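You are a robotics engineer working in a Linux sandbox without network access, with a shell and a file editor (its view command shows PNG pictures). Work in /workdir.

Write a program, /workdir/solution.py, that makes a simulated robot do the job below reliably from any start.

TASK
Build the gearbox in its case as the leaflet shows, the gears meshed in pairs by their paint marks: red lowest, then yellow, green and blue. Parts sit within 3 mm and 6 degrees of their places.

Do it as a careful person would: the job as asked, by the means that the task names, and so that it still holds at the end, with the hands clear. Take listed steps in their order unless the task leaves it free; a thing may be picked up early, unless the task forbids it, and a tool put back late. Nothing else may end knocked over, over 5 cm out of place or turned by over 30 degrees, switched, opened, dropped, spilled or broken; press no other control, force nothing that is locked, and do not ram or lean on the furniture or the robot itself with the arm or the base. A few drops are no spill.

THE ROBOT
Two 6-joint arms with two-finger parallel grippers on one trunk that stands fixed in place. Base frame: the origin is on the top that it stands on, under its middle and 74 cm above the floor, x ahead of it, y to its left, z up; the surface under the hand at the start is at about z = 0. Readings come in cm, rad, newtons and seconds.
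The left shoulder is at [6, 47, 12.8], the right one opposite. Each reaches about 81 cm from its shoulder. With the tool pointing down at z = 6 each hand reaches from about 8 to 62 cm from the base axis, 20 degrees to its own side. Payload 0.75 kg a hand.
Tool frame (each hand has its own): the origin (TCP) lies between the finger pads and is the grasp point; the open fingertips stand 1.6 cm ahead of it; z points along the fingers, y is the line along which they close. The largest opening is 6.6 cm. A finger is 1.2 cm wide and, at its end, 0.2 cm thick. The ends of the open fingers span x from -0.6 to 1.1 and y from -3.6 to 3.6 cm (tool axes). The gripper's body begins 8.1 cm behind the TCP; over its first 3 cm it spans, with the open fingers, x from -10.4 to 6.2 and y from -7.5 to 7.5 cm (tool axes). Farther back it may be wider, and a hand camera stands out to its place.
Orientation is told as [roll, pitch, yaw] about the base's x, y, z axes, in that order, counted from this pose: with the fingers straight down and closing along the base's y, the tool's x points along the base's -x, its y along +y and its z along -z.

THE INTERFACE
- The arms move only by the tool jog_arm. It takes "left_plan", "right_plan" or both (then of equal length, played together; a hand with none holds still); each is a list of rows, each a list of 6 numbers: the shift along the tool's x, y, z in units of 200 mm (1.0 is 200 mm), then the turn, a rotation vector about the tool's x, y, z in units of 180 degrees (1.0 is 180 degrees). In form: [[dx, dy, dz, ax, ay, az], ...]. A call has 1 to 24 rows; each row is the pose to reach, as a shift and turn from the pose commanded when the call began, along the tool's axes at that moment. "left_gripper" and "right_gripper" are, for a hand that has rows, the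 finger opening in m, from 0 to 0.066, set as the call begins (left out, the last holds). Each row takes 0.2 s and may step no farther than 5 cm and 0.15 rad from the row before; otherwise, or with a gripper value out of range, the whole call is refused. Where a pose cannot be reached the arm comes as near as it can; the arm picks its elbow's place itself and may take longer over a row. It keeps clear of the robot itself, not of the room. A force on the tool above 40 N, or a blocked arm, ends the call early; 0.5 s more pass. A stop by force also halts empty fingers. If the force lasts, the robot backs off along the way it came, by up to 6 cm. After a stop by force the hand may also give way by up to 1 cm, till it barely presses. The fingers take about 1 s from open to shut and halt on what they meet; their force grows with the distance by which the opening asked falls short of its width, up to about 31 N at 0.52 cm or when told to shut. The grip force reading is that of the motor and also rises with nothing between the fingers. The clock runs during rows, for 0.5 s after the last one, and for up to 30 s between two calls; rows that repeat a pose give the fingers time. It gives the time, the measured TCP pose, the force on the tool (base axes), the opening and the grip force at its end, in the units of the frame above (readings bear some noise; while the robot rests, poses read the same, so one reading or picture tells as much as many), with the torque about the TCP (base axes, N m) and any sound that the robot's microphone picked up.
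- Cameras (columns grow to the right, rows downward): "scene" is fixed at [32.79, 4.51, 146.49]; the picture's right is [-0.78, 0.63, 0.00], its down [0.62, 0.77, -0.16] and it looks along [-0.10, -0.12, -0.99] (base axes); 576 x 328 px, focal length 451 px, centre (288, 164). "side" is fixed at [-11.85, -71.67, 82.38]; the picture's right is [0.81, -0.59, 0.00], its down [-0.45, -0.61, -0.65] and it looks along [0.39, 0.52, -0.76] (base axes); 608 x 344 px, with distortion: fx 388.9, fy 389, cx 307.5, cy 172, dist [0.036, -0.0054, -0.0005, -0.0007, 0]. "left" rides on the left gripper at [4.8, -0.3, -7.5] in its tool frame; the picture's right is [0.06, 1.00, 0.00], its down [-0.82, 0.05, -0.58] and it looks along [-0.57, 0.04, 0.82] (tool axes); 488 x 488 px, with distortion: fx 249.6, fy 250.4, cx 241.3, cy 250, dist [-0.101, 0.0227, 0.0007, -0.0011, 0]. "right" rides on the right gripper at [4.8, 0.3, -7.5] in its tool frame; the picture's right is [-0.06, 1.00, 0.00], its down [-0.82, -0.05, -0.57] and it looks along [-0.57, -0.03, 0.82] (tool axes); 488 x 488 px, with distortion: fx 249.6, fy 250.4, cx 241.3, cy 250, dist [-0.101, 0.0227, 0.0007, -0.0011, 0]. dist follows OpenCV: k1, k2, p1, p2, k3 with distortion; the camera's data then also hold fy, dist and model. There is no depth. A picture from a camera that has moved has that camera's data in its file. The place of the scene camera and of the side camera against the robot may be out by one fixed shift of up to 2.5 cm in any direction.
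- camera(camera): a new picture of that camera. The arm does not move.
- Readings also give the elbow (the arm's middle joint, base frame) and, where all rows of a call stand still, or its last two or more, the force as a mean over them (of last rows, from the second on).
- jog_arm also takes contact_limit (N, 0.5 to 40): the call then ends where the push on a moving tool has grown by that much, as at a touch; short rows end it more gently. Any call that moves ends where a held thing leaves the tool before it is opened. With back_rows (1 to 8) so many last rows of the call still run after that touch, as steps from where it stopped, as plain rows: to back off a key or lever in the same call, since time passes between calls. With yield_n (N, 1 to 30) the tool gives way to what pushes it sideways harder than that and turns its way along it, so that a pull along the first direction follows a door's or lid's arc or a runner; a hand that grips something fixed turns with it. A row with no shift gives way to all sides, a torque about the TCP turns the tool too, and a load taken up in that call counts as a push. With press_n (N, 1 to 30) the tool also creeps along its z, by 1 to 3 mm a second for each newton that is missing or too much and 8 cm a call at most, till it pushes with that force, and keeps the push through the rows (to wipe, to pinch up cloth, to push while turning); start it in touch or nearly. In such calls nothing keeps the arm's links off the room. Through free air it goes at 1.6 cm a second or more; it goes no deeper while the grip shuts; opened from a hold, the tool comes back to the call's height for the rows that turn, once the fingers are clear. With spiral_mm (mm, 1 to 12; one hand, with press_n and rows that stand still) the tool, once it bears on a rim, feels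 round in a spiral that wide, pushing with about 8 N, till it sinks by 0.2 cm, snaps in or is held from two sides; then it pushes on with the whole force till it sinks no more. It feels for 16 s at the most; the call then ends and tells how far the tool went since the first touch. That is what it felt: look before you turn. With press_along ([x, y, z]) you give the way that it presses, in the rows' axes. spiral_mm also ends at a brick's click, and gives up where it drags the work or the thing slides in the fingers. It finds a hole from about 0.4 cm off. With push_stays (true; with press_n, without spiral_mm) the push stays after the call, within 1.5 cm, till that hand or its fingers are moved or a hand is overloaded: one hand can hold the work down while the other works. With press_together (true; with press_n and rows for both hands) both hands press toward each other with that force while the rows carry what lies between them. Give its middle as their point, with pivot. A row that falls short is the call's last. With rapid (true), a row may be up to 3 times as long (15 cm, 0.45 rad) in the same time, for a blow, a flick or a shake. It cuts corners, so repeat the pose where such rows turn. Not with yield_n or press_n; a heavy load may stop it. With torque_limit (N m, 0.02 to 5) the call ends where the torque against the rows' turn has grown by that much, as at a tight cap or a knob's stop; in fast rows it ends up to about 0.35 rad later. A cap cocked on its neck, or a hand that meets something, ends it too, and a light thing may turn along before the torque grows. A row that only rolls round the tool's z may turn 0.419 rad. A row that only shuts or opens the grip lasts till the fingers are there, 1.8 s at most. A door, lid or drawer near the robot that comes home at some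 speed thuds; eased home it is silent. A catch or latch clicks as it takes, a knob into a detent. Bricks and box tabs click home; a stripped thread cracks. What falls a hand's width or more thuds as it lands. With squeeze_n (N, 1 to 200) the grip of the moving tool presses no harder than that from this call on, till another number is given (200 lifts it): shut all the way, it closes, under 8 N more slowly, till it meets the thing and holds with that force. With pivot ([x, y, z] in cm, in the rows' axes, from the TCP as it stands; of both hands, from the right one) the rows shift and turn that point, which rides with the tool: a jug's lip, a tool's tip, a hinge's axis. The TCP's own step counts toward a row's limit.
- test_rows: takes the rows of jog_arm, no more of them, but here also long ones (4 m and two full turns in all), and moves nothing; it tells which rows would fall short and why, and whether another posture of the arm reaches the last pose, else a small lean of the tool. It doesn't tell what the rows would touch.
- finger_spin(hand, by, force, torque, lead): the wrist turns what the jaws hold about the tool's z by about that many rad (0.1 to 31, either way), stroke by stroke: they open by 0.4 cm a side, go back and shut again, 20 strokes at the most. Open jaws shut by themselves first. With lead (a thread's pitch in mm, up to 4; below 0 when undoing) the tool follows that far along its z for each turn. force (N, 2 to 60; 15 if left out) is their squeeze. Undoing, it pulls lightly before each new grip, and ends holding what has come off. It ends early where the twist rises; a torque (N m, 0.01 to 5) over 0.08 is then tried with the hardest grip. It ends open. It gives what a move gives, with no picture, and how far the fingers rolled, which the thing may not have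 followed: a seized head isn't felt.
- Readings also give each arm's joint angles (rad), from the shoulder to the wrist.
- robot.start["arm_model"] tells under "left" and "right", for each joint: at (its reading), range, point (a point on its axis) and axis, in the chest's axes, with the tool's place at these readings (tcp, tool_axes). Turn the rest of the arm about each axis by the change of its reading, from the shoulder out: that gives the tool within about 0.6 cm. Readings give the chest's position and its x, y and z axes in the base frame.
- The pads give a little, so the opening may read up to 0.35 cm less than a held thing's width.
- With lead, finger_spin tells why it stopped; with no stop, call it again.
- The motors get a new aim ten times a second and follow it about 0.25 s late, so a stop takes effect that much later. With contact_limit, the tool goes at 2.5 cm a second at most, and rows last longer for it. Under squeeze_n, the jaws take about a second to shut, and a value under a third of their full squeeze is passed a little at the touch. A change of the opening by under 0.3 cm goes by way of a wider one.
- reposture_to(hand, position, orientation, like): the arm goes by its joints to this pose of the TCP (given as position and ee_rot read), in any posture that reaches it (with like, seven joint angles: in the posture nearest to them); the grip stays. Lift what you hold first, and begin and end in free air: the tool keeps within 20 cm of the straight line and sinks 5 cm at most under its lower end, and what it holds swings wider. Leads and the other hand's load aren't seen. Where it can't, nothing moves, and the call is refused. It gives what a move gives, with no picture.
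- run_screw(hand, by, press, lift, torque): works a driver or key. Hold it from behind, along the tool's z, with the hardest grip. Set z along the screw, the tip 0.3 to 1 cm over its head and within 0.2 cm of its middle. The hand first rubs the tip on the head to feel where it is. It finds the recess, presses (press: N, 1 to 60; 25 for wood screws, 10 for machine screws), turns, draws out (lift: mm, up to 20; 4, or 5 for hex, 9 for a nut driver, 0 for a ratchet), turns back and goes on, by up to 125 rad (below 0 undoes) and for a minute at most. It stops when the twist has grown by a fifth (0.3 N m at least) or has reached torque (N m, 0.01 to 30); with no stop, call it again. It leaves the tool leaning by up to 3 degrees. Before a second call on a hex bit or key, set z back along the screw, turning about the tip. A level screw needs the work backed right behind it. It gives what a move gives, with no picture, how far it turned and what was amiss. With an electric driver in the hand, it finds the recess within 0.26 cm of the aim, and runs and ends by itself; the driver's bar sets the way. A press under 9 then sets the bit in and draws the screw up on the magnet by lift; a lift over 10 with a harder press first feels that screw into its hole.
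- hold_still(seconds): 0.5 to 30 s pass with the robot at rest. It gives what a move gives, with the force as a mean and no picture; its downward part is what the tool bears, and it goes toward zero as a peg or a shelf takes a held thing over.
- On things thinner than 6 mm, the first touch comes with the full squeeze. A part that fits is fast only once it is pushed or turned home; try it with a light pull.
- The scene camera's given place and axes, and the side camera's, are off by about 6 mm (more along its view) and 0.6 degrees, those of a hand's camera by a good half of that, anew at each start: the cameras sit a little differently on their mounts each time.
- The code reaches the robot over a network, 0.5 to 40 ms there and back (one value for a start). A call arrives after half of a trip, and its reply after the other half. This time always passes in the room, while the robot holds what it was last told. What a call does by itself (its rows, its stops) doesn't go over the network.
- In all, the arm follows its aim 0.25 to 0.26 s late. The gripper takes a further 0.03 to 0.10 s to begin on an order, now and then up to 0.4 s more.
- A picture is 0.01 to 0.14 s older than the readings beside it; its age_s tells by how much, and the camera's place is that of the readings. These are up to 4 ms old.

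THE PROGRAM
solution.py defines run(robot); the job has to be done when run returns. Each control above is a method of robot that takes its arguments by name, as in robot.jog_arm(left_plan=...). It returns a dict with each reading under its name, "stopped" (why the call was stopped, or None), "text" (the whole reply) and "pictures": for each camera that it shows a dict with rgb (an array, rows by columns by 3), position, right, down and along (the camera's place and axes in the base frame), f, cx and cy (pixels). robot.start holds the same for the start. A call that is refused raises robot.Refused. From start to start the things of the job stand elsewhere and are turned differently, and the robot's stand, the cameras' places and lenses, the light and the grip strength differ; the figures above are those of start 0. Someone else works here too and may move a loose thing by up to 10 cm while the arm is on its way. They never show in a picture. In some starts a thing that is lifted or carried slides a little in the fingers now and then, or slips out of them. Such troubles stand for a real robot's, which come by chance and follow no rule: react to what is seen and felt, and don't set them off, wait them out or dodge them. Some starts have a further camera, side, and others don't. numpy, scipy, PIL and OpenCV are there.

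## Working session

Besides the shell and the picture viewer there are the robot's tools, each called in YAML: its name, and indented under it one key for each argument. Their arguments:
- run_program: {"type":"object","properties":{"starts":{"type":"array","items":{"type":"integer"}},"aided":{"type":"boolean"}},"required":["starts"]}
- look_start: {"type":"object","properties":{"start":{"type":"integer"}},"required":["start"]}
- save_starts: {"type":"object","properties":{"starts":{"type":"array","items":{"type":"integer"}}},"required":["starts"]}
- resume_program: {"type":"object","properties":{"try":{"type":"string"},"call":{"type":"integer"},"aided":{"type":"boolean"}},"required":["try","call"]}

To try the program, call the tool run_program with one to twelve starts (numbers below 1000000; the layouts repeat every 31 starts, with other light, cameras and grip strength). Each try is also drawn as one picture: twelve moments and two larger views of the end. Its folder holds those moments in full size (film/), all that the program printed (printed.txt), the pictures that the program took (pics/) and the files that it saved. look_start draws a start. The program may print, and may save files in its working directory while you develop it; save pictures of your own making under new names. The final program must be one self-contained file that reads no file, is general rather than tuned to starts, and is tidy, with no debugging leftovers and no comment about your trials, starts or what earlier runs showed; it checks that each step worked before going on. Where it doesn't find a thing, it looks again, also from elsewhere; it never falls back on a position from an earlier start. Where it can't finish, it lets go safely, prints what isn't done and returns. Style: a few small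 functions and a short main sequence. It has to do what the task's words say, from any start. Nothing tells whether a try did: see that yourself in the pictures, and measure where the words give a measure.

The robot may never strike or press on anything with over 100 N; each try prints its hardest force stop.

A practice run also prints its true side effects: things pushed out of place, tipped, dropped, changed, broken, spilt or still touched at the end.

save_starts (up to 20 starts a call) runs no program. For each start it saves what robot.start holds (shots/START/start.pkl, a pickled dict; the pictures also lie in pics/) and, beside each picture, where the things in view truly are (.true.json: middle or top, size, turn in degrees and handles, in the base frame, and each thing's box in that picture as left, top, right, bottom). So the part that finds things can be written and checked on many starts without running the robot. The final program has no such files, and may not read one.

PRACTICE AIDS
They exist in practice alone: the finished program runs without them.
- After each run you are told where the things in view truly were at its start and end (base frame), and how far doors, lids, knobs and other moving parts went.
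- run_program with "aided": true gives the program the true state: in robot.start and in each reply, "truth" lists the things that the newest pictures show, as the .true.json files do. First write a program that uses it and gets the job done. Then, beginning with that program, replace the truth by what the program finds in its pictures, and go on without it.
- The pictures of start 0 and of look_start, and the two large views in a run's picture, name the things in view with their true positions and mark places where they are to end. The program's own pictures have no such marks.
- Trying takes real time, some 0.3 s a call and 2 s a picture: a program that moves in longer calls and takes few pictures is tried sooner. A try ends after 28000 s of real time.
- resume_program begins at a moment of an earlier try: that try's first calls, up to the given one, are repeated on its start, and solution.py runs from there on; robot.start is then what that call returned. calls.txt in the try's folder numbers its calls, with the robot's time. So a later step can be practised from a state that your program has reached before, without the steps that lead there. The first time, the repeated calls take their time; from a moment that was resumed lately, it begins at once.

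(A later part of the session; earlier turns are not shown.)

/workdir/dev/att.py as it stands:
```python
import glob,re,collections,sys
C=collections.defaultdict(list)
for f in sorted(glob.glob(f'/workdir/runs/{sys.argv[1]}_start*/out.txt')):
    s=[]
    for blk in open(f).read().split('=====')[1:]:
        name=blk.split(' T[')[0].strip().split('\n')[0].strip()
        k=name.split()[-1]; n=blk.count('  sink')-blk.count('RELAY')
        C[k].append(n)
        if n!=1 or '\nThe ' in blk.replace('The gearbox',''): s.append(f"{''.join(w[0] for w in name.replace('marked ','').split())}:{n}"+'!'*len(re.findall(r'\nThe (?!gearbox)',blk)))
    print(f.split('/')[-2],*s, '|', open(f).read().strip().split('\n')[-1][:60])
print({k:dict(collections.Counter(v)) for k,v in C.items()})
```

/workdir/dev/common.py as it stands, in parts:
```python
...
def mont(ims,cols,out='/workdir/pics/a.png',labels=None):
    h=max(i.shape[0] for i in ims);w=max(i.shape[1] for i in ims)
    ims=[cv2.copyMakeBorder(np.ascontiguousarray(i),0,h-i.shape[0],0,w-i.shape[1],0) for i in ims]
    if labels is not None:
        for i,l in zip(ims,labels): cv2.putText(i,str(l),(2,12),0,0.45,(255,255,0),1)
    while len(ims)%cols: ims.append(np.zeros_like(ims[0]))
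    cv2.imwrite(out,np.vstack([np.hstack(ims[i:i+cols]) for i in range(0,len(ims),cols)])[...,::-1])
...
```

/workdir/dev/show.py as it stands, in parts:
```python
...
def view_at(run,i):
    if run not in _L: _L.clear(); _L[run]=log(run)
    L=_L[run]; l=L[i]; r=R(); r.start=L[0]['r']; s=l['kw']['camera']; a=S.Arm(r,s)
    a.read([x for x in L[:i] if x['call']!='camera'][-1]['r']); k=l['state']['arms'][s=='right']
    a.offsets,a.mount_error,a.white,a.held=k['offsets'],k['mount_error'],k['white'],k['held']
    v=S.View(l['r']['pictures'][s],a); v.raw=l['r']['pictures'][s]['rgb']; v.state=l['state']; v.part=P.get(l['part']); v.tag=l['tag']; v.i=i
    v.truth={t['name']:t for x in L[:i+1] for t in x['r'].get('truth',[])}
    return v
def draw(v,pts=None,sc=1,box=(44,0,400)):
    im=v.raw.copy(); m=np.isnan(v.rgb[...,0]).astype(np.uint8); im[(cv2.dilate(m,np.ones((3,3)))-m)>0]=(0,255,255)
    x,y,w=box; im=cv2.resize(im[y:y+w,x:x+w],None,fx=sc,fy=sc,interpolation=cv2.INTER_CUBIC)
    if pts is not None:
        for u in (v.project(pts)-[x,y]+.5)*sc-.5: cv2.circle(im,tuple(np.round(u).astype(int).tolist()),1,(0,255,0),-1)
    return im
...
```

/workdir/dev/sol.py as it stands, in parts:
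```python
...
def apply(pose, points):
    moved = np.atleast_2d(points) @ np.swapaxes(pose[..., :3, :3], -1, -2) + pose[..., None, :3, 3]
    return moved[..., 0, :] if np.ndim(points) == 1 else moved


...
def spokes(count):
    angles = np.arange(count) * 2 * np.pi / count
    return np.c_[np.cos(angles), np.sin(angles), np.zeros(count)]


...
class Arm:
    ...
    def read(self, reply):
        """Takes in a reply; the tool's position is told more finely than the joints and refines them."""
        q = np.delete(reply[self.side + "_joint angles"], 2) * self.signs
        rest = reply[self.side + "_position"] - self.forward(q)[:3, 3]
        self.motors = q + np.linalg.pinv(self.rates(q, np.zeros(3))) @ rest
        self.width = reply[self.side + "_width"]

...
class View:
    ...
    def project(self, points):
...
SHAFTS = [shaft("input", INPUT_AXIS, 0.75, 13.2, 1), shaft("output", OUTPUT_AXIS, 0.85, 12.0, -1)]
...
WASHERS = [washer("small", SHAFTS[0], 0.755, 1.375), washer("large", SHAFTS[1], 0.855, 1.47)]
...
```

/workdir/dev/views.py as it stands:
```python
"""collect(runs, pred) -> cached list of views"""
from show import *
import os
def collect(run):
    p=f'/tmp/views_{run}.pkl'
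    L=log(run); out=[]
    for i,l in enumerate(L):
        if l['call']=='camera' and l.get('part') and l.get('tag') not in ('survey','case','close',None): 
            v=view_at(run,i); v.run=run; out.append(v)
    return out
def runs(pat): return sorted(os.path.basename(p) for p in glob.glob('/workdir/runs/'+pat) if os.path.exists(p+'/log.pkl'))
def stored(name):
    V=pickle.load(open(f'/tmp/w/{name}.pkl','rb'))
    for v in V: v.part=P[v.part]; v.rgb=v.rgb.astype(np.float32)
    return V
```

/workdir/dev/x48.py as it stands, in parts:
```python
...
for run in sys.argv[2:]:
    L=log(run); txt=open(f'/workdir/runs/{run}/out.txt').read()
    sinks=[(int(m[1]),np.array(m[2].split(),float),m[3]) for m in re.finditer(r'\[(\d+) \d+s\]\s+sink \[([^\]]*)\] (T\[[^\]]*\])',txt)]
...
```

run_program:
  starts: [245,252,183,174,202,225,276,254,255,256,257,258]
  aided: true

```text
start 245: the program ran to its end; ended at 1116 s after 676 calls; force stops 0; side effects: none; picture: runs/041_start245/film.png
truly, at the start (base frame, cm): small ball bearing middle [11.2, 18.1, 0.6], turned 47.0 degrees; input shaft middle [41.9, -3.6, 7.0], turned -58.0 degrees; red marked input gear middle [31.6, 4.5, 0.9], turned -170.0 degrees; yellow marked input gear middle [16.6, -6.7, 0.9], turned 74.0 degrees; green marked input gear middle [22.3, 14.1, 0.9], turned -84.0 degrees; blue marked input gear middle [9.5, 6.0, 0.9], turned -8.0 degrees; small shaft washer middle [34.5, 16.2, 1.5], turned -87.0 degrees; large ball bearing middle [42.9, -56.3, 0.6], turned -107.0 degrees; output shaft middle [44.2, -29.7, 6.4], turned -57.0 degrees; red marked output gear middle [25.2, -36.2, 0.9], turned -9.0 degrees; yellow marked output gear middle [41.1, -46.2, 0.9],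 turned -169.0 degrees; green marked output gear middle [21.3, -25.2, 0.9], turned 106.0 degrees; blue marked output gear middle [31.8, -28.3, 0.9], turned 165.0 degrees; large shaft washer middle [22.5, -47.7, 1.5], turned -86.0 degrees; selector drum middle [24.5, 31.6, 5.1], turned 92.0 degrees; bearing plate middle [55.0, -51.3, 0.5], turned -149.0 degrees
truly, at the end (base frame, cm): small ball bearing middle [32.0, -12.8, 4.7], turned 46.0 degrees; input shaft middle [32.0, -12.7, 8.4], turned -39.0 degrees; red marked input gear middle [32.0, -12.8, 6.1], turned 119.0 degrees; yellow marked input gear middle [32.0, -12.7, 7.8], turned 86.0 degrees; green marked input gear middle [32.0, -12.7, 9.5], turned -79.0 degrees; blue marked input gear middle [32.0, -12.7, 11.2], turned -95.0 degrees; small shaft washer middle [32.0, -12.7, 12.1], turned -140.0 degrees; large ball bearing middle [32.0, -17.2, 4.7], turned -36.0 degrees; output shaft middle [32.0, -17.1, 7.8], turned -25.0 degrees; red marked output gear middle [32.0, -17.1, 6.1], turned 17.0 degrees; yellow marked output gear middle [32.0, -17.1, 7.8], turned -108.0 degrees; green marked output gear middle [32.0, -17.1, 9.5], turned 170.0 degrees; blue marked output gear middle [32.0, -17.1, 11.2], turned 164.0 degrees; large shaft washer middle [31.9, -17.1, 12.1], turned 0.0 degrees; selector drum middle [37.6, -14.2, 8.2], turned 123.0 degrees; bearing plate middle [34.6, -15.0, 12.6], turned -90.0 degrees

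start 252: the program ran to its end; ended at 1210 s after 711 calls; force stops 0; side effects: none; picture: runs/041_start252/film.png
truly, at the start (base frame, cm): small ball bearing middle [26.1, 36.6, 0.6], turned -21.0 degrees; input shaft middle [40.9, 11.7, 7.0], turned -97.0 degrees; red marked input gear middle [22.5, 16.5, 0.9], turned 30.0 degrees; yellow marked input gear middle [12.3, 13.2, 0.9], turned 9.0 degrees; green marked input gear middle [27.2, 24.6, 0.9], turned 85.0 degrees; blue marked input gear middle [3.2, 25.8, 0.9], turned 107.0 degrees; small shaft washer middle [34.3, 26.7, 1.5], turned -86.0 degrees; large ball bearing middle [0.7, -16.7, 0.6], turned -107.0 degrees; output shaft middle [43.3, -20.1, 6.4], turned -91.0 degrees; red marked output gear middle [21.9, -33.3, 0.9], turned 163.0 degrees; yellow marked output gear middle [34.1, -31.6, 0.9], turned -57.0 degrees; green marked output gear middle [19.7, -13.1, 0.9], turned -15.0 degrees; blue marked output gear middle [34.1, -20.3, 0.9], turned -132.0 degrees; large shaft washer middle [23.8, -47.1, 1.5], turned -54.0 degrees; selector drum middle [53.5, 28.9, 5.1], turned -124.0 degrees; bearing plate middle [43.3, -44.4, 0.5], turned -13.0 degrees
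truly, at the end (base frame, cm): small ball bearing middle [32.0, -2.8, 4.7], turned -76.0 degrees; input shaft middle [32.0, -2.7, 8.4], turned -128.0 degrees; red marked input gear middle [32.0, -2.7, 6.1], turned 47.0 degrees; yellow marked input gear middle [32.0, -2.7, 7.8], turned 50.0 degrees; green marked input gear middle [32.0, -2.7, 9.5], turned 1.0 degrees; blue marked input gear middle [32.0, -2.7, 11.2], turned 120.0 degrees; small shaft washer middle [32.0, -2.7, 12.1], turned -11.0 degrees; large ball bearing middle [32.0, -7.2, 4.7], turned -145.0 degrees; output shaft middle [32.0, -7.1, 7.8], turned -67.0 degrees; red marked output gear middle [32.0, -7.1, 6.1], turned -173.0 degrees; yellow marked output gear middle [32.0, -7.1, 7.8], turned -23.0 degrees; green marked output gear middle [32.0, -7.1, 9.5], turned 42.0 degrees; blue marked output gear middle [32.0, -7.1, 11.2], turned -137.0 degrees; large shaft washer middle [32.0, -7.1, 12.1], turned 0.0 degrees; selector drum middle [37.6, -4.2, 8.2], turned 180.0 degrees; bearing plate middle [34.7, -5.0, 12.6], turned -90.0 degrees

start 183: the program ran to its end; ended at 1180 s after 721 calls; force stops 0; side effects: none; picture: runs/041_start183/film.png
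truly, at the start (base frame, cm): small ball bearing middle [11.2, 18.1, 0.6], turned 47.0 degrees; input shaft middle [41.9, -3.6, 7.0], turned -58.0 degrees; red marked input gear middle [31.6, 4.5, 0.9], turned -170.0 degrees; yellow marked input gear middle [16.6, -6.7, 0.9], turned 74.0 degrees; green marked input gear middle [22.3, 14.1, 0.9], turned -84.0 degrees; blue marked input gear middle [9.5, 6.0, 0.9], turned -8.0 degrees; small shaft washer middle [34.5, 16.2, 1.5], turned -87.0 degrees; large ball bearing middle [42.9, -56.3, 0.6], turned -107.0 degrees; output shaft middle [44.2, -29.7, 6.4], turned -57.0 degrees; red marked output gear middle [25.2, -36.2, 0.9], turned -9.0 degrees; yellow marked output gear middle [41.1, -46.2, 0.9], turned -169.0 degrees; green marked output gear middle [21.3, -25.2, 0.9], turned 106.0 degrees; blue marked output gear middle [31.8, -28.3, 0.9], turned 165.0 degrees; large shaft washer middle [22.5, -47.7, 1.5], turned -86.0 degrees; selector drum middle [24.5, 31.6, 5.1], turned 92.0 degrees; bearing plate middle [55.0, -51.3, 0.5], turned -149.0 degrees
truly, at the end (base frame, cm): small ball bearing middle [32.0, -12.8, 4.7], turned 44.0 degrees; input shaft middle [32.0, -12.7, 8.4], turned -54.0 degrees; red marked input gear middle [32.0, -12.8, 6.1], turned 139.0 degrees; yellow marked input gear middle [32.0, -12.7, 7.8], turned 83.0 degrees; green marked input gear middle [32.0, -12.7, 9.5], turned -76.0 degrees; blue marked input gear middle [32.0, -12.7, 11.2], turned -94.0 degrees; small shaft washer middle [32.0, -12.7, 12.1], turned -166.0 degrees; large ball bearing middle [32.0, -17.2, 4.7], turned -37.0 degrees; output shaft middle [32.0, -17.2, 7.8], turned -32.0 degrees; red marked output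 gear middle [32.0, -17.2, 6.1], turned 17.0 degrees; yellow marked output gear middle [32.0, -17.2, 7.8], turned -121.0 degrees; green marked output gear middle [32.0, -17.1, 9.5], turned 164.0 degrees; blue marked output gear middle [32.0, -17.1, 11.2], turned 178.0 degrees; large shaft washer middle [32.0, -17.1, 12.1], turned 2.0 degrees; selector drum middle [37.6, -14.2, 8.2], turned 118.0 degrees; bearing plate middle [34.7, -15.0, 12.6], turned -91.0 degrees

start 174: the program ran to its end; ended at 1164 s after 694 calls; force stops 0; side effects: none; picture: runs/041_start174/film.png
truly, at the start (base frame, cm): small ball bearing middle [12.6, 15.7, 0.6], turned 20.0 degrees; input shaft middle [40.0, 21.8, 7.0], turned -127.0 degrees; red marked input gear middle [39.5, 11.7, 0.9], turned -84.0 degrees; yellow marked input gear middle [19.3, 3.4, 0.9], turned 3.0 degrees; green marked input gear middle [23.6, 24.7, 0.9], turned 120.0 degrees; blue marked input gear middle [14.8, 29.3, 0.9], turned 38.0 degrees; small shaft washer middle [31.5, 37.1, 1.5], turned -126.0 degrees; large ball bearing middle [35.7, -29.7, 0.6], turned -176.0 degrees; output shaft middle [39.0, -18.8, 6.4], turned -108.0 degrees; red marked output gear middle [12.0, -28.5, 0.9], turned 150.0 degrees; yellow marked output gear middle [55.1, -31.7, 0.9], turned -105.0 degrees; green marked output gear middle [22.4, -21.7, 0.9], turned -107.0 degrees; blue marked output gear middle [44.5, -30.8, 0.9], turned 114.0 degrees; large shaft washer middle [27.6, -39.9, 1.5], turned -79.0 degrees; selector drum middle [53.5, 31.7, 5.1], turned 66.0 degrees; bearing plate middle [15.5, -9.0, 0.5], turned 18.0 degrees
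truly, at the end (base frame, cm): small ball bearing middle [32.0, 2.2, 4.7], turned 30.0 degrees; input shaft middle [32.0, 2.3, 8.4], turned -149.0 degrees; red marked input gear middle [32.0, 2.3, 6.1], turned -30.0 degrees; yellow marked input gear middle [32.0, 2.3, 7.8], turned -69.0 degrees; green marked input gear middle [32.0, 2.3, 9.5], turned 103.0 degrees; blue marked input gear middle [32.0, 2.3, 11.2], turned 43.0 degrees; small shaft washer middle [32.0, 2.3, 12.1], turned -28.0 degrees; large ball bearing middle [32.0, -2.2, 4.7], turned -128.0 degrees; output shaft middle [32.0, -2.2, 7.8], turned -82.0 degrees; red marked output gear middle [32.0, -2.1, 6.1], turned 63.0 degrees; yellow marked output gear middle [32.0, -2.1, 7.8], turned -61.0 degrees; green marked output gear middle [32.0, -2.1, 9.5], turned -93.0 degrees; blue marked output gear middle [32.0, -2.1, 11.2], turned 155.0 degrees; large shaft washer middle [32.0, -2.1, 12.1], turned -169.0 degrees; selector drum middle [37.6, 0.8, 8.2], turned 52.0 degrees; bearing plate middle [34.7, 0.0, 12.6], turned -90.0 degrees

start 202: the program ran to its end; ended at 1297 s after 768 calls; force stops 0; side effects: none; picture: runs/041_start202/film.png
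truly, at the start (base frame, cm): small ball bearing middle [34.7, 28.0, 0.6], turned -174.0 degrees; input shaft middle [51.3, 12.3, 7.0], turned -79.0 degrees; red marked input gear middle [31.5, 12.9, 0.9], turned -100.0 degrees; yellow marked input gear middle [17.1, 11.3, 0.9], turned -48.0 degrees; green marked input gear middle [36.8, 21.0, 0.9], turned 82.0 degrees; blue marked input gear middle [21.2, 27.0, 0.9], turned 59.0 degrees; small shaft washer middle [48.2, 42.2, 1.5], turned -93.0 degrees; large ball bearing middle [35.0, -36.4, 0.6], turned -49.0 degrees; output shaft middle [53.8, -19.9, 6.4], turned -68.0 degrees; red marked output gear middle [15.9, -20.1, 0.9], turned -58.0 degrees; yellow marked output gear middle [42.0, -27.7, 0.9], turned -145.0 degrees; green marked output gear middle [25.2, -12.2, 0.9], turned 99.0 degrees; blue marked output gear middle [42.4, -18.9, 0.9], turned 30.0 degrees; large shaft washer middle [48.0, -41.7, 1.5], turned -77.0 degrees; selector drum middle [66.7, 27.5, 5.1], turned 59.0 degrees; bearing plate middle [59.4, -34.2, 0.5], turned 104.0 degrees
truly, at the end (base frame, cm): small ball bearing middle [42.0, 2.2, 4.7], turned 157.0 degrees; input shaft middle [42.0, 2.2, 8.4], turned -99.0 degrees; red marked input gear middle [42.0, 2.2, 6.1], turned 178.0 degrees; yellow marked input gear middle [42.0, 2.2, 7.8], turned -19.0 degrees; green marked input gear middle [42.0, 2.2, 9.5], turned 68.0 degrees; blue marked input gear middle [42.0, 2.2, 11.2], turned 68.0 degrees; small shaft washer middle [42.0, 2.2, 12.1], turned 21.0 degrees; large ball bearing middle [42.0, -2.2, 4.7], turned 5.0 degrees; output shaft middle [42.0, -2.2, 7.8], turned -55.0 degrees; red marked output gear middle [42.0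, -2.2, 6.1], turned -95.0 degrees; yellow marked output gear middle [42.0, -2.2, 7.8], turned -115.0 degrees; green marked output gear middle [42.0, -2.2, 9.5], turned 88.0 degrees; blue marked output gear middle [42.0, -2.2, 11.2], turned 60.0 degrees; large shaft washer middle [42.0, -2.3, 12.1], turned 179.0 degrees; selector drum middle [47.6, 0.8, 8.2], turned 7.0 degrees; bearing plate middle [44.7, -0.1, 12.6], turned -90.0 degrees

start 225: the program ran to its end; ended at 1192 s after 707 calls; force stops 0; side effects: none; picture: runs/041_start225/film.png
truly, at the start (base frame, cm): small ball bearing middle [21.4, 43.8, 0.6], turned 94.0 degrees; input shaft middle [50.9, 11.5, 7.0], turned -87.0 degrees; red marked input gear middle [39.2, 20.3, 0.9], turned -34.0 degrees; yellow marked input gear middle [34.2, 10.2, 0.9], turned 62.0 degrees; green marked input gear middle [35.1, 31.1, 0.9], turned 86.0 degrees; blue marked input gear middle [24.6, 30.0, 0.9], turned 147.0 degrees; small shaft washer middle [45.7, 40.3, 1.5], turned -90.0 degrees; large ball bearing middle [48.5, -47.3, 0.6], turned -146.0 degrees; output shaft middle [51.7, -12.8, 6.4], turned -109.0 degrees; red marked output gear middle [22.1, -34.6, 0.9], turned 88.0 degrees; yellow marked output gear middle [46.5, -25.2, 0.9], turned -55.0 degrees; green marked output gear middle [14.4, -11.2, 0.9], turned -32.0 degrees; blue marked output gear middle [37.9, -15.9, 0.9], turned 87.0 degrees; large shaft washer middle [30.3, -31.9, 1.5], turned -78.0 degrees; selector drum middle [16.5, 7.8, 5.1], turned -124.0 degrees; bearing plate middle [58.7, -26.3, 0.5], turned 22.0 degrees
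truly, at the end (base frame, cm): small ball bearing middle [42.0, 2.2, 4.7], turned -166.0 degrees; input shaft middle [42.0, 2.1, 8.4], turned -103.0 degrees; red marked input gear middle [42.0, 2.2, 6.1], turned -41.0 degrees; yellow marked input gear middle [42.1, 2.2, 7.8], turned -2.0 degrees; green marked input gear middle [42.0, 2.1, 9.5], turned 72.0 degrees; blue marked input gear middle [42.1, 2.1, 11.2], turned 144.0 degrees; small shaft washer middle [42.0, 2.1, 12.1], turned 13.0 degrees; large ball bearing middle [42.0, -2.2, 4.7], turned -85.0 degrees; output shaft middle [42.1, -2.3, 7.8], turned -87.0 degrees; red marked output gear middle [42.0, -2.2, 6.1], turned -22.0 degrees; yellow marked output gear middle [42.1, -2.3, 7.8], turned -26.0 degrees; green marked output gear middle [42.1, -2.3, 9.5], turned -62.0 degrees; blue marked output gear middle [42.1, -2.3, 11.2], turned 96.0 degrees; large shaft washer middle [42.1, -2.3, 12.1], turned 177.0 degrees; selector drum middle [47.6, 0.8, 8.2], turned -95.0 degrees; bearing plate middle [44.7, -0.1, 12.6], turned -89.0 degrees

start 276: the program ran to its end; ended at 1100 s after 673 calls; force stops 0; side effects: none; picture: runs/041_start276/film.png
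truly, at the start (base frame, cm): small ball bearing middle [11.2, 18.1, 0.6], turned 47.0 degrees; input shaft middle [41.9, -3.6, 7.0], turned -58.0 degrees; red marked input gear middle [31.6, 4.5, 0.9], turned -170.0 degrees; yellow marked input gear middle [16.6, -6.7, 0.9], turned 74.0 degrees; green marked input gear middle [22.3, 14.1, 0.9], turned -84.0 degrees; blue marked input gear middle [9.5, 6.0, 0.9], turned -8.0 degrees; small shaft washer middle [34.5, 16.3, 1.5], turned -87.0 degrees; large ball bearing middle [42.9, -56.3, 0.6], turned -107.0 degrees; output shaft middle [44.2, -29.7, 6.4], turned -57.0 degrees; red marked output gear middle [25.3, -36.2, 0.9], turned -9.0 degrees; yellow marked output gear middle [41.1, -46.2, 0.9], turned -169.0 degrees; green marked output gear middle [21.3, -25.2, 0.9], turned 106.0 degrees; blue marked output gear middle [31.9, -28.3, 0.9], turned 165.0 degrees; large shaft washer middle [22.5, -47.7, 1.5], turned -86.0 degrees; selector drum middle [24.5, 31.6, 5.1], turned 92.0 degrees; bearing plate middle [55.0, -51.3, 0.5], turned -149.0 degrees
truly, at the end (base frame, cm): small ball bearing middle [32.0, -12.8, 4.7], turned 52.0 degrees; input shaft middle [32.0, -12.7, 8.4], turned -50.0 degrees; red marked input gear middle [32.0, -12.7, 6.1], turned 94.0 degrees; yellow marked input gear middle [32.0, -12.7, 7.8], turned 89.0 degrees; green marked input gear middle [32.0, -12.7, 9.5], turned -78.0 degrees; blue marked input gear middle [32.0, -12.7, 11.2], turned -94.0 degrees; small shaft washer middle [32.0, -12.7, 12.1], turned -139.0 degrees; large ball bearing middle [32.0, -17.2, 4.7], turned -36.0 degrees; output shaft middle [32.0, -17.1, 7.8], turned -25.0 degrees; red marked output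 gear middle [32.0, -17.1, 6.1], turned 18.0 degrees; yellow marked output gear middle [32.0, -17.1, 7.8], turned -110.0 degrees; green marked output gear middle [32.0, -17.1, 9.5], turned 169.0 degrees; blue marked output gear middle [32.1, -17.1, 11.2], turned 162.0 degrees; large shaft washer middle [32.0, -17.1, 12.1], turned -1.0 degrees; selector drum middle [37.6, -14.2, 8.2], turned 115.0 degrees; bearing plate middle [34.7, -15.0, 12.6], turned -91.0 degrees

start 254: the program ran to its end; ended at 1300 s after 776 calls; force stops 0; side effects: none; picture: runs/041_start254/film.png
truly, at the start (base frame, cm): small ball bearing middle [25.1, 17.8, 0.6], turned 142.0 degrees; input shaft middle [47.9, 23.7, 7.0], turned -106.0 degrees; red marked input gear middle [37.0, 19.7, 0.9], turned -99.0 degrees; yellow marked input gear middle [29.5, 24.8, 0.9], turned -61.0 degrees; green marked input gear middle [34.3, 36.9, 0.9], turned 150.0 degrees; blue marked input gear middle [12.5, 32.8, 0.9], turned 91.0 degrees; small shaft washer middle [26.7, 32.2, 1.5], turned -103.0 degrees; large ball bearing middle [45.3, -28.3, 0.6], turned -145.0 degrees; output shaft middle [44.2, -16.3, 6.4], turned -102.0 degrees; red marked output gear middle [13.7, -16.3, 0.9], turned 112.0 degrees; yellow marked output gear middle [35.2, -23.5, 0.9], turned -126.0 degrees; green marked output gear middle [26.8, -0.8, 0.9], turned 157.0 degrees; blue marked output gear middle [32.4, -9.8, 0.9], turned 79.0 degrees; large shaft washer middle [36.9, -35.8, 1.5], turned -87.0 degrees; selector drum middle [60.9, 32.7, 5.1], turned 111.0 degrees; bearing plate middle [11.8, -31.6, 0.5], turned 18.0 degrees
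truly, at the end (base frame, cm): small ball bearing middle [37.0, 7.2, 4.7], turned 112.0 degrees; input shaft middle [37.0, 7.2, 8.4], turned -153.0 degrees; red marked input gear middle [37.0, 7.2, 6.1], turned -90.0 degrees; yellow marked input gear middle [37.1, 7.2, 7.8], turned -82.0 degrees; green marked input gear middle [37.1, 7.2, 9.5], turned 113.0 degrees; blue marked input gear middle [37.1, 7.2, 11.2], turned -113.0 degrees; small shaft washer middle [37.1, 7.2, 12.1], turned -178.0 degrees; large ball bearing middle [37.0, 2.8, 4.7], turned -132.0 degrees; output shaft middle [37.0, 2.8, 7.8], turned -80.0 degrees; red marked output gear middle [37.0, 2.8, 6.1], turned 70.0 degrees; yellow marked output gear middle [37.0, 2.8, 7.8], turned -112.0 degrees; green marked output gear middle [37.0, 2.8, 9.5], turned -122.0 degrees; blue marked output gear middle [37.0, 2.8, 11.2], turned 90.0 degrees; large shaft washer middle [37.0, 2.8, 12.1], turned -165.0 degrees; selector drum middle [42.6, 5.8, 8.2], turned 121.0 degrees; bearing plate middle [39.7, 4.9, 12.6], turned -90.0 degrees

start 255: the program ran to its end; ended at 1124 s after 674 calls; force stops 0; side effects: none; picture: runs/041_start255/film.png
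truly, at the start (base frame, cm): small ball bearing middle [17.7, 11.6, 0.6], turned -25.0 degrees; input shaft middle [45.9, 17.6, 7.0], turned -81.0 degrees; red marked input gear middle [24.5, 10.7, 0.9], turned -50.0 degrees; yellow marked input gear middle [32.1, 27.6, 0.9], turned -69.0 degrees; green marked input gear middle [43.1, 28.7, 0.9], turned -2.0 degrees; blue marked input gear middle [22.2, 35.6, 0.9], turned -171.0 degrees; small shaft washer middle [32.3, 41.0, 1.5], turned -71.0 degrees; large ball bearing middle [56.3, -28.3, 0.6], turned 170.0 degrees; output shaft middle [51.0, -18.2, 6.4], turned -87.0 degrees; red marked output gear middle [17.0, -14.8, 0.9], turned 132.0 degrees; yellow marked output gear middle [25.5, -26.7, 0.9], turned 138.0 degrees; green marked output gear middle [25.3, -2.8, 0.9], turned 128.0 degrees; blue marked output gear middle [40.0, -17.3, 0.9], turned 132.0 degrees; large shaft washer middle [33.3, -30.2, 1.5], turned -88.0 degrees; selector drum middle [11.2, 34.7, 5.1], turned -155.0 degrees; bearing plate middle [35.2, -47.3, 0.5], turned 87.0 degrees
truly, at the end (base frame, cm): small ball bearing middle [37.0, 7.2, 4.7], turned -25.0 degrees; input shaft middle [37.0, 7.2, 8.4], turned -113.0 degrees; red marked input gear middle [37.0, 7.2, 6.1], turned -128.0 degrees; yellow marked input gear middle [37.0, 7.2, 7.8], turned -94.0 degrees; green marked input gear middle [37.0, 7.2, 9.5], turned 26.0 degrees; blue marked input gear middle [37.0, 7.2, 11.2], turned 141.0 degrees; small shaft washer middle [37.0, 7.2, 12.1], turned -7.0 degrees; large ball bearing middle [37.0, 2.8, 4.7], turned -128.0 degrees; output shaft middle [37.0, 2.8, 7.8], turned -56.0 degrees; red marked output gear middle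 [37.0, 2.8, 6.1], turned 92.0 degrees; yellow marked output gear middle [37.0, 2.8, 7.8], turned -144.0 degrees; green marked output gear middle [37.0, 2.8, 9.5], turned -180.0 degrees; blue marked output gear middle [37.0, 2.8, 11.2], turned 175.0 degrees; large shaft washer middle [37.0, 2.8, 12.1], turned -180.0 degrees; selector drum middle [42.6, 5.8, 8.2], turned -42.0 degrees; bearing plate middle [39.7, 5.0, 12.6], turned -90.0 degrees

start 256: the program ran to its end; ended at 1336 s after 797 calls; force stops 0; side effects: none; picture: runs/041_start256/film.png
truly, at the start (base frame, cm): small ball bearing middle [21.4, 43.8, 0.6], turned 94.0 degrees; input shaft middle [50.9, 11.5, 7.0], turned -87.0 degrees; red marked input gear middle [39.2, 20.3, 0.9], turned -33.0 degrees; yellow marked input gear middle [34.2, 10.3, 0.9], turned 62.0 degrees; green marked input gear middle [35.1, 31.2, 0.9], turned 86.0 degrees; blue marked input gear middle [24.5, 30.0, 0.9], turned 147.0 degrees; small shaft washer middle [45.7, 40.3, 1.5], turned -90.0 degrees; large ball bearing middle [48.5, -47.3, 0.6], turned -146.0 degrees; output shaft middle [51.7, -12.8, 6.4], turned -109.0 degrees; red marked output gear middle [22.1, -34.6, 0.9], turned 88.0 degrees; yellow marked output gear middle [46.5, -25.2, 0.9], turned -55.0 degrees; green marked output gear middle [14.4, -11.2, 0.9], turned -32.0 degrees; blue marked output gear middle [37.9, -15.9, 0.9], turned 87.0 degrees; large shaft washer middle [30.3, -31.8, 1.5], turned -78.0 degrees; selector drum middle [16.5, 7.8, 5.1], turned -124.0 degrees; bearing plate middle [58.7, -26.3, 0.5], turned 22.0 degrees
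truly, at the end (base frame, cm): small ball bearing middle [42.0, 2.2, 4.7], turned -165.0 degrees; input shaft middle [42.0, 2.2, 8.4], turned -104.0 degrees; red marked input gear middle [42.0, 2.2, 6.1], turned -27.0 degrees; yellow marked input gear middle [42.0, 2.2, 7.8], turned -3.0 degrees; green marked input gear middle [42.0, 2.2, 9.5], turned 72.0 degrees; blue marked input gear middle [42.0, 2.2, 11.2], turned 143.0 degrees; small shaft washer middle [42.0, 2.2, 12.1], turned 9.0 degrees; large ball bearing middle [42.0, -2.2, 4.7], turned -86.0 degrees; output shaft middle [42.0, -2.2, 7.8], turned -122.0 degrees; red marked output gear middle [42.0, -2.2, 6.1], turned 74.0 degrees; yellow marked output gear middle [42.0, -2.2, 7.8], turned 32.0 degrees; green marked output gear middle [42.0, -2.2, 9.5], turned -63.0 degrees; blue marked output gear middle [42.0, -2.2, 11.2], turned 96.0 degrees; large shaft washer middle [42.0, -2.3, 12.1], turned -165.0 degrees; selector drum middle [47.6, 0.8, 8.2], turned -98.0 degrees; bearing plate middle [44.7, -0.1, 12.6], turned -90.0 degrees

start 257: the program ran to its end; ended at 1365 s after 786 calls; force stops 0; side effects: none; picture: runs/041_start257/film.png
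truly, at the start (base frame, cm): small ball bearing middle [36.4, 43.1, 0.6], turned 69.0 degrees; input shaft middle [41.1, 16.3, 7.0], turned -90.0 degrees; red marked input gear middle [24.0, 8.9, 0.9], turned -131.0 degrees; yellow marked input gear middle [18.0, -1.5, 0.9], turned 100.0 degrees; green marked input gear middle [27.0, 26.0, 0.9], turned -108.0 degrees; blue marked input gear middle [10.6, 22.2, 0.9], turned 136.0 degrees; small shaft washer middle [30.3, 35.0, 1.5], turned -66.0 degrees; large ball bearing middle [18.9, -46.1, 0.6], turned 84.0 degrees; output shaft middle [39.6, -25.4, 6.4], turned -100.0 degrees; red marked output gear middle [4.1, -28.9, 0.9], turned 44.0 degrees; yellow marked output gear middle [30.4, -34.4, 0.9], turned 93.0 degrees; green marked output gear middle [14.3, -16.2, 0.9], turned 133.0 degrees; blue marked output gear middle [17.6, -25.8, 0.9], turned 34.0 degrees; large shaft washer middle [35.0, -45.0, 1.5], turned -104.0 degrees; selector drum middle [14.4, 34.6, 5.1], turned 46.0 degrees; bearing plate middle [48.1, -43.0, 0.5], turned -94.0 degrees
truly, at the end (base frame, cm): small ball bearing middle [32.0, -2.8, 4.7], turned 7.0 degrees; input shaft middle [32.0, -2.8, 8.4], turned -125.0 degrees; red marked input gear middle [32.0, -2.8, 6.1], turned 169.0 degrees; yellow marked input gear middle [32.0, -2.8, 7.8], turned 48.0 degrees; green marked input gear middle [32.0, -2.8, 9.5], turned -96.0 degrees; blue marked input gear middle [32.0, -2.8, 11.2], turned 140.0 degrees; small shaft washer middle [32.0, -2.8, 12.1], turned -9.0 degrees; large ball bearing middle [32.0, -7.2, 4.7], turned -9.0 degrees; output shaft middle [32.0, -7.2, 7.8], turned -64.0 degrees; red marked output gear middle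 [32.0, -7.2, 6.1], turned -142.0 degrees; yellow marked output gear middle [32.0, -7.2, 7.8], turned 135.0 degrees; green marked output gear middle [32.0, -7.2, 9.5], turned 119.0 degrees; blue marked output gear middle [32.0, -7.2, 11.2], turned 41.0 degrees; large shaft washer middle [32.0, -7.2, 12.1], turned 1.0 degrees; selector drum middle [37.6, -4.2, 8.2], turned 151.0 degrees; bearing plate middle [34.7, -5.1, 12.6], turned -90.0 degrees

start 258: the program ran to its end; ended at 1098 s after 660 calls; force stops 0; side effects: none; picture: runs/041_start258/film.png
truly, at the start (base frame, cm): small ball bearing middle [20.3, 17.5, 0.6], turned -11.0 degrees; input shaft middle [50.9, 18.8, 7.0], turned -88.0 degrees; red marked input gear middle [28.5, 16.9, 0.9], turned -52.0 degrees; yellow marked input gear middle [35.8, 14.6, 0.9], turned -98.0 degrees; green marked input gear middle [29.0, 30.6, 0.9], turned 142.0 degrees; blue marked input gear middle [18.5, 39.8, 0.9], turned 137.0 degrees; small shaft washer middle [26.9, 39.5, 1.5], turned -74.0 degrees; large ball bearing middle [32.5, -45.4, 0.6], turned -167.0 degrees; output shaft middle [49.9, -21.9, 6.4], turned -101.0 degrees; red marked output gear middle [29.6, -30.6, 0.9], turned 9.0 degrees; yellow marked output gear middle [45.9, -32.6, 0.9], turned -77.0 degrees; green marked output gear middle [12.5, -6.6, 0.9], turned -131.0 degrees; blue marked output gear middle [38.4, -19.9, 0.9], turned 160.0 degrees; large shaft washer middle [48.7, -42.3, 1.5], turned -80.0 degrees; selector drum middle [56.7, 30.9, 5.1], turned -72.0 degrees; bearing plate middle [4.2, -24.1, 0.5], turned 37.0 degrees
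truly, at the end (base frame, cm): small ball bearing middle [37.0, 2.2, 4.7], turned -12.0 degrees; input shaft middle [37.0, 2.3, 8.4], turned -123.0 degrees; red marked input gear middle [37.0, 2.2, 6.1], turned -32.0 degrees; yellow marked input gear middle [37.0, 2.2, 7.8], turned -97.0 degrees; green marked input gear middle [37.0, 2.3, 9.5], turned 117.0 degrees; blue marked input gear middle [36.9, 2.3, 11.2], turned -112.0 degrees; small shaft washer middle [37.0, 2.3, 12.1], turned -10.0 degrees; large ball bearing middle [37.0, -2.2, 4.7], turned -110.0 degrees; output shaft middle [37.0, -2.1, 7.8], turned -77.0 degrees; red marked output gear middle [37.0, -2.1, 6.1], turned 12.0 degrees; yellow marked output gear middle [37.0, -2.1, 7.8], turned -26.0 degrees; green marked output gear middle [37.0, -2.1, 9.5], turned -140.0 degrees; blue marked output gear middle [36.9, -2.1, 11.2], turned -174.0 degrees; large shaft washer middle [36.9, -2.1, 12.1], turned 179.0 degrees; selector drum middle [42.6, 0.8, 8.2], turned -89.0 degrees; bearing plate middle [39.7, 0.0, 12.6], turned -90.0 degrees
```

```bash
cd /workdir/dev; python3 att.py 041; grep -H "^The " /workdir/runs/041_start*/out.txt | grep -v built | cut -c19-170; for f in /workdir/runs/041_start*/out.txt; do echo ${f:23:3}; grep -B1 -A2 "   top " $f | grep -v "^--\|settle" | sed 's/^\[[0-9]* [0-9]*s\]//; s/T\[.*//; s/see plumb \([0-9.]*\).*/\1/' | tr -s ' ' | paste - - -; done; cat > x56.py <<'E'
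from views import *
from sol import *
import re
ims=[];lab=[]
for run in runs('041*'):
    for m in re.finditer(r'\[(\d+) \d+s\]\s+top \[([^\]]*)\]',open(f'/workdir/runs/{run}/out.txt').read()):
        v=view_at(run,int(m[1])); sh=SHAFTS[WASHERS.index(v.part)]; c=apply(v.state['case'],[*sh.axis,sh.seat+sh.height])+np.array(m[2].split(),float)
        u=v.project(c).astype(int); ims.append(draw(v,c+(sh.radius-.13)*spokes(8),2,(u[0]-45,u[1]-30,90))); lab.append(run[-3:])
mont(ims,8,labels=lab)
E
python3 x56.py
```

```text
041_start174 | The gearbox is built.
041_start183 ssw:3! | The gearbox is built.
041_start202 lbb:1! big:1! | The gearbox is built.
041_start225 | The gearbox is built.
041_start245 | The gearbox is built.
041_start252 | The gearbox is built.
041_start254 lbb:1! is:2 gig:1! | The gearbox is built.
041_start255 | The gearbox is built.
041_start256 rog:2!! yog:3! | The gearbox is built.
041_start257 yig:2!! | The gearbox is built.
041_start258 | The gearbox is built.
041_start276 | The gearbox is built.
{'bearing': {1: 24}, 'shaft': {1: 23, 2: 1}, 'gear': {1: 93, 2: 2, 3: 1}, 'washer': {1: 23, 3: 1}, 'drum': {1: 12}, 'plate': {1: 12}}
start183/out.txt:The small shaft washer: it does not go home.
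start202/out.txt:The large ball bearing: it is no longer to be seen where it was.
start202/out.txt:The blue marked input gear: it is not in the fingers as it should be.
start254/out.txt:The large ball bearing: it is no longer to be seen where it was.
start254/out.txt:The green marked input gear: the left arm was stopped (stopped in row 5 (left hand): the held thing left the tool; the commanded pose i
start256/out.txt:The red marked output gear: it is no longer to be seen where it was.
start256/out.txt:The red marked output gear: it cannot be put there as it is held.
start256/out.txt:The yellow marked output gear: it is not in the fingers as it should be.
start257/out.txt:The yellow marked input gear: the left arm was stopped (stopped in row 12 (left hand): the held thing left the tool; the commanded pose
start257/out.txt:The yellow marked input gear: the left hand does not reach.
174
 0.78	 top [-0.19 0.14 0. ]	 sink [3.82 3.49 3.38 3.11 2.9 2.8 2.61 2.43 2.16 1.3 0.36 0.11 0.11] 
 0.76	 top [0.02 0.08 0. ]	 sink [2.37 2.42 2.16 1.89 1.93 1.08 1.35 1.19 0.88 0.23 0.23] 
183
 0.77	 top [0.23 0.2 0. ]	 sink [4.17 3.2 3.83 3.14 3.54 2.94 2.93 2.93] 
 0.8	 top [0.11 0.13 0. ]	 sink [ 3.79 3.55 3.19 3.22 3.02 2.83 2.58 2.36 1.47 0.6 -0.02 -0.02] 
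 0.89	 top [-0.03 0.02 0. ]	 sink [2.66 2.32 2.21 2.02 1.64 1.61 1.34 1.11 0.16 0.14] 
202
 0.75	 top [-0.02 0.16 0. ]	 sink [3.9 3.64 3.42 3.07 3.04 2.75 2.48 1.53 0.59 0.04 0.02] 
 0.78	 top [ 0.07 -0.06 0. ]	 sink [2.43 2.12 1.85 1.55 1.68 1.59 0.98 0.32 0.05 0.05] 
225
 0.85	 top [-0.16 0.33 0. ]	 sink [3.97 3.65 3.19 3.58 3.17 2.93 2.43 1.83 0.88 0.06 0.07] 
 0.66	 top [-0.03 -0.06 0. ]	 sink [2.27 1.9 1.71 1.68 1.4 1.25 0.63 0.14 0.14] 
245
 0.79	 top [-0.01 0.15 0. ]	 sink [3.4 3.66 3.38 3.22 3.1 2.9 2.47 2.64 2.15 1.34 0.19 0.07] 
 0.87	 top [-0.01 0.08 0. ]	 sink [2.81 2.51 2.22 1.96 1.7 1.62 1.5 1.17 0.38 0.04 0.04] 
252
 0.79	 top [-0.03 0.18 0. ]	 sink [ 4.15 4.08 3.32 3.35 3.26 3.35 2.85 2.67 2.54 2.23 1.14 0.54 -0.05 -0.05] 
 0.89	 top [0.1 0.12 0. ]	 sink [2.33 1.92 1.76 1.51 1.44 1.09 1.04 0.89 0.22 0.21] 
254
 0.78	 top [ 0.17 -0.23 0. ]	 sink [4.17 3.54 3.6 3.45 2.9 2.74 2.34 2.26 2.09 1.11 0.29 0.06 0.07] 
 0.79	 top [-0.04 -0.24 0. ]	 sink [2.18 2.25 2.19 1.64 1.63 1.14 0.32 0.15 0.15] 
255
 0.65	 top [0.09 0.11 0. ]	 sink [3.99 3.7 3.34 3.3 3.11 2.91 2.69 1.78 0.83 0.05 0.06] 
 0.74	 top [-0.04 -0.26 0. ]	 sink [1.97 2.19 1.63 1.73 1.45 1.06 0.28 0.05 0.04] 
256
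 0.73	 top [-0.15 0.15 0. ]	 sink [3.75 3.36 3.17 3.04 2.96 2.62 2.32 1.24 0.63 0.04 0.04] 
 0.81	 top [-0.03 -0.09 0. ]	 sink [2.15 2.08 1.86 1.7 1.8 1.14 0.33 0.11 0.1 ] 
257
 0.67	 top [-0. -0. 0.]	 sink [4.31 3.71 3.62 3.22 3.3 3.07 2.95 2.29 1.66 0.73 0.1 0.09] 
 0.89	 top [-0.04 -0.09 0. ]	 sink [2.55 2.49 2.15 1.85 1.63 1.44 1.19 0.34 0.24] 
258
 0.72	 top [-0.08 0.13 0. ]	 sink [3.35 3.35 3.21 2.94 2.81 2.52 2.18 1.28 0.3 0.06 0.05] 
 0.78	 top [0.02 0.05 0. ]	 sink [2.33 2.24 2.11 1.9 1.53 1.26 0.34 0.26 0.26] 
276
 0.81	 top [0.08 0.24 0. ]	 sink [3.65 3.74 3.5 3.24 3.29 3.17 2.48 2.8 1.86 1.48 0.71 0.21 0.22] 
 0.9	 top [-0.1 0.05 0. ]	 sink [2.68 2.56 2.32 2.12 1.91 1.65 1.37 1.23 0.38 0.01 0.01] 
```

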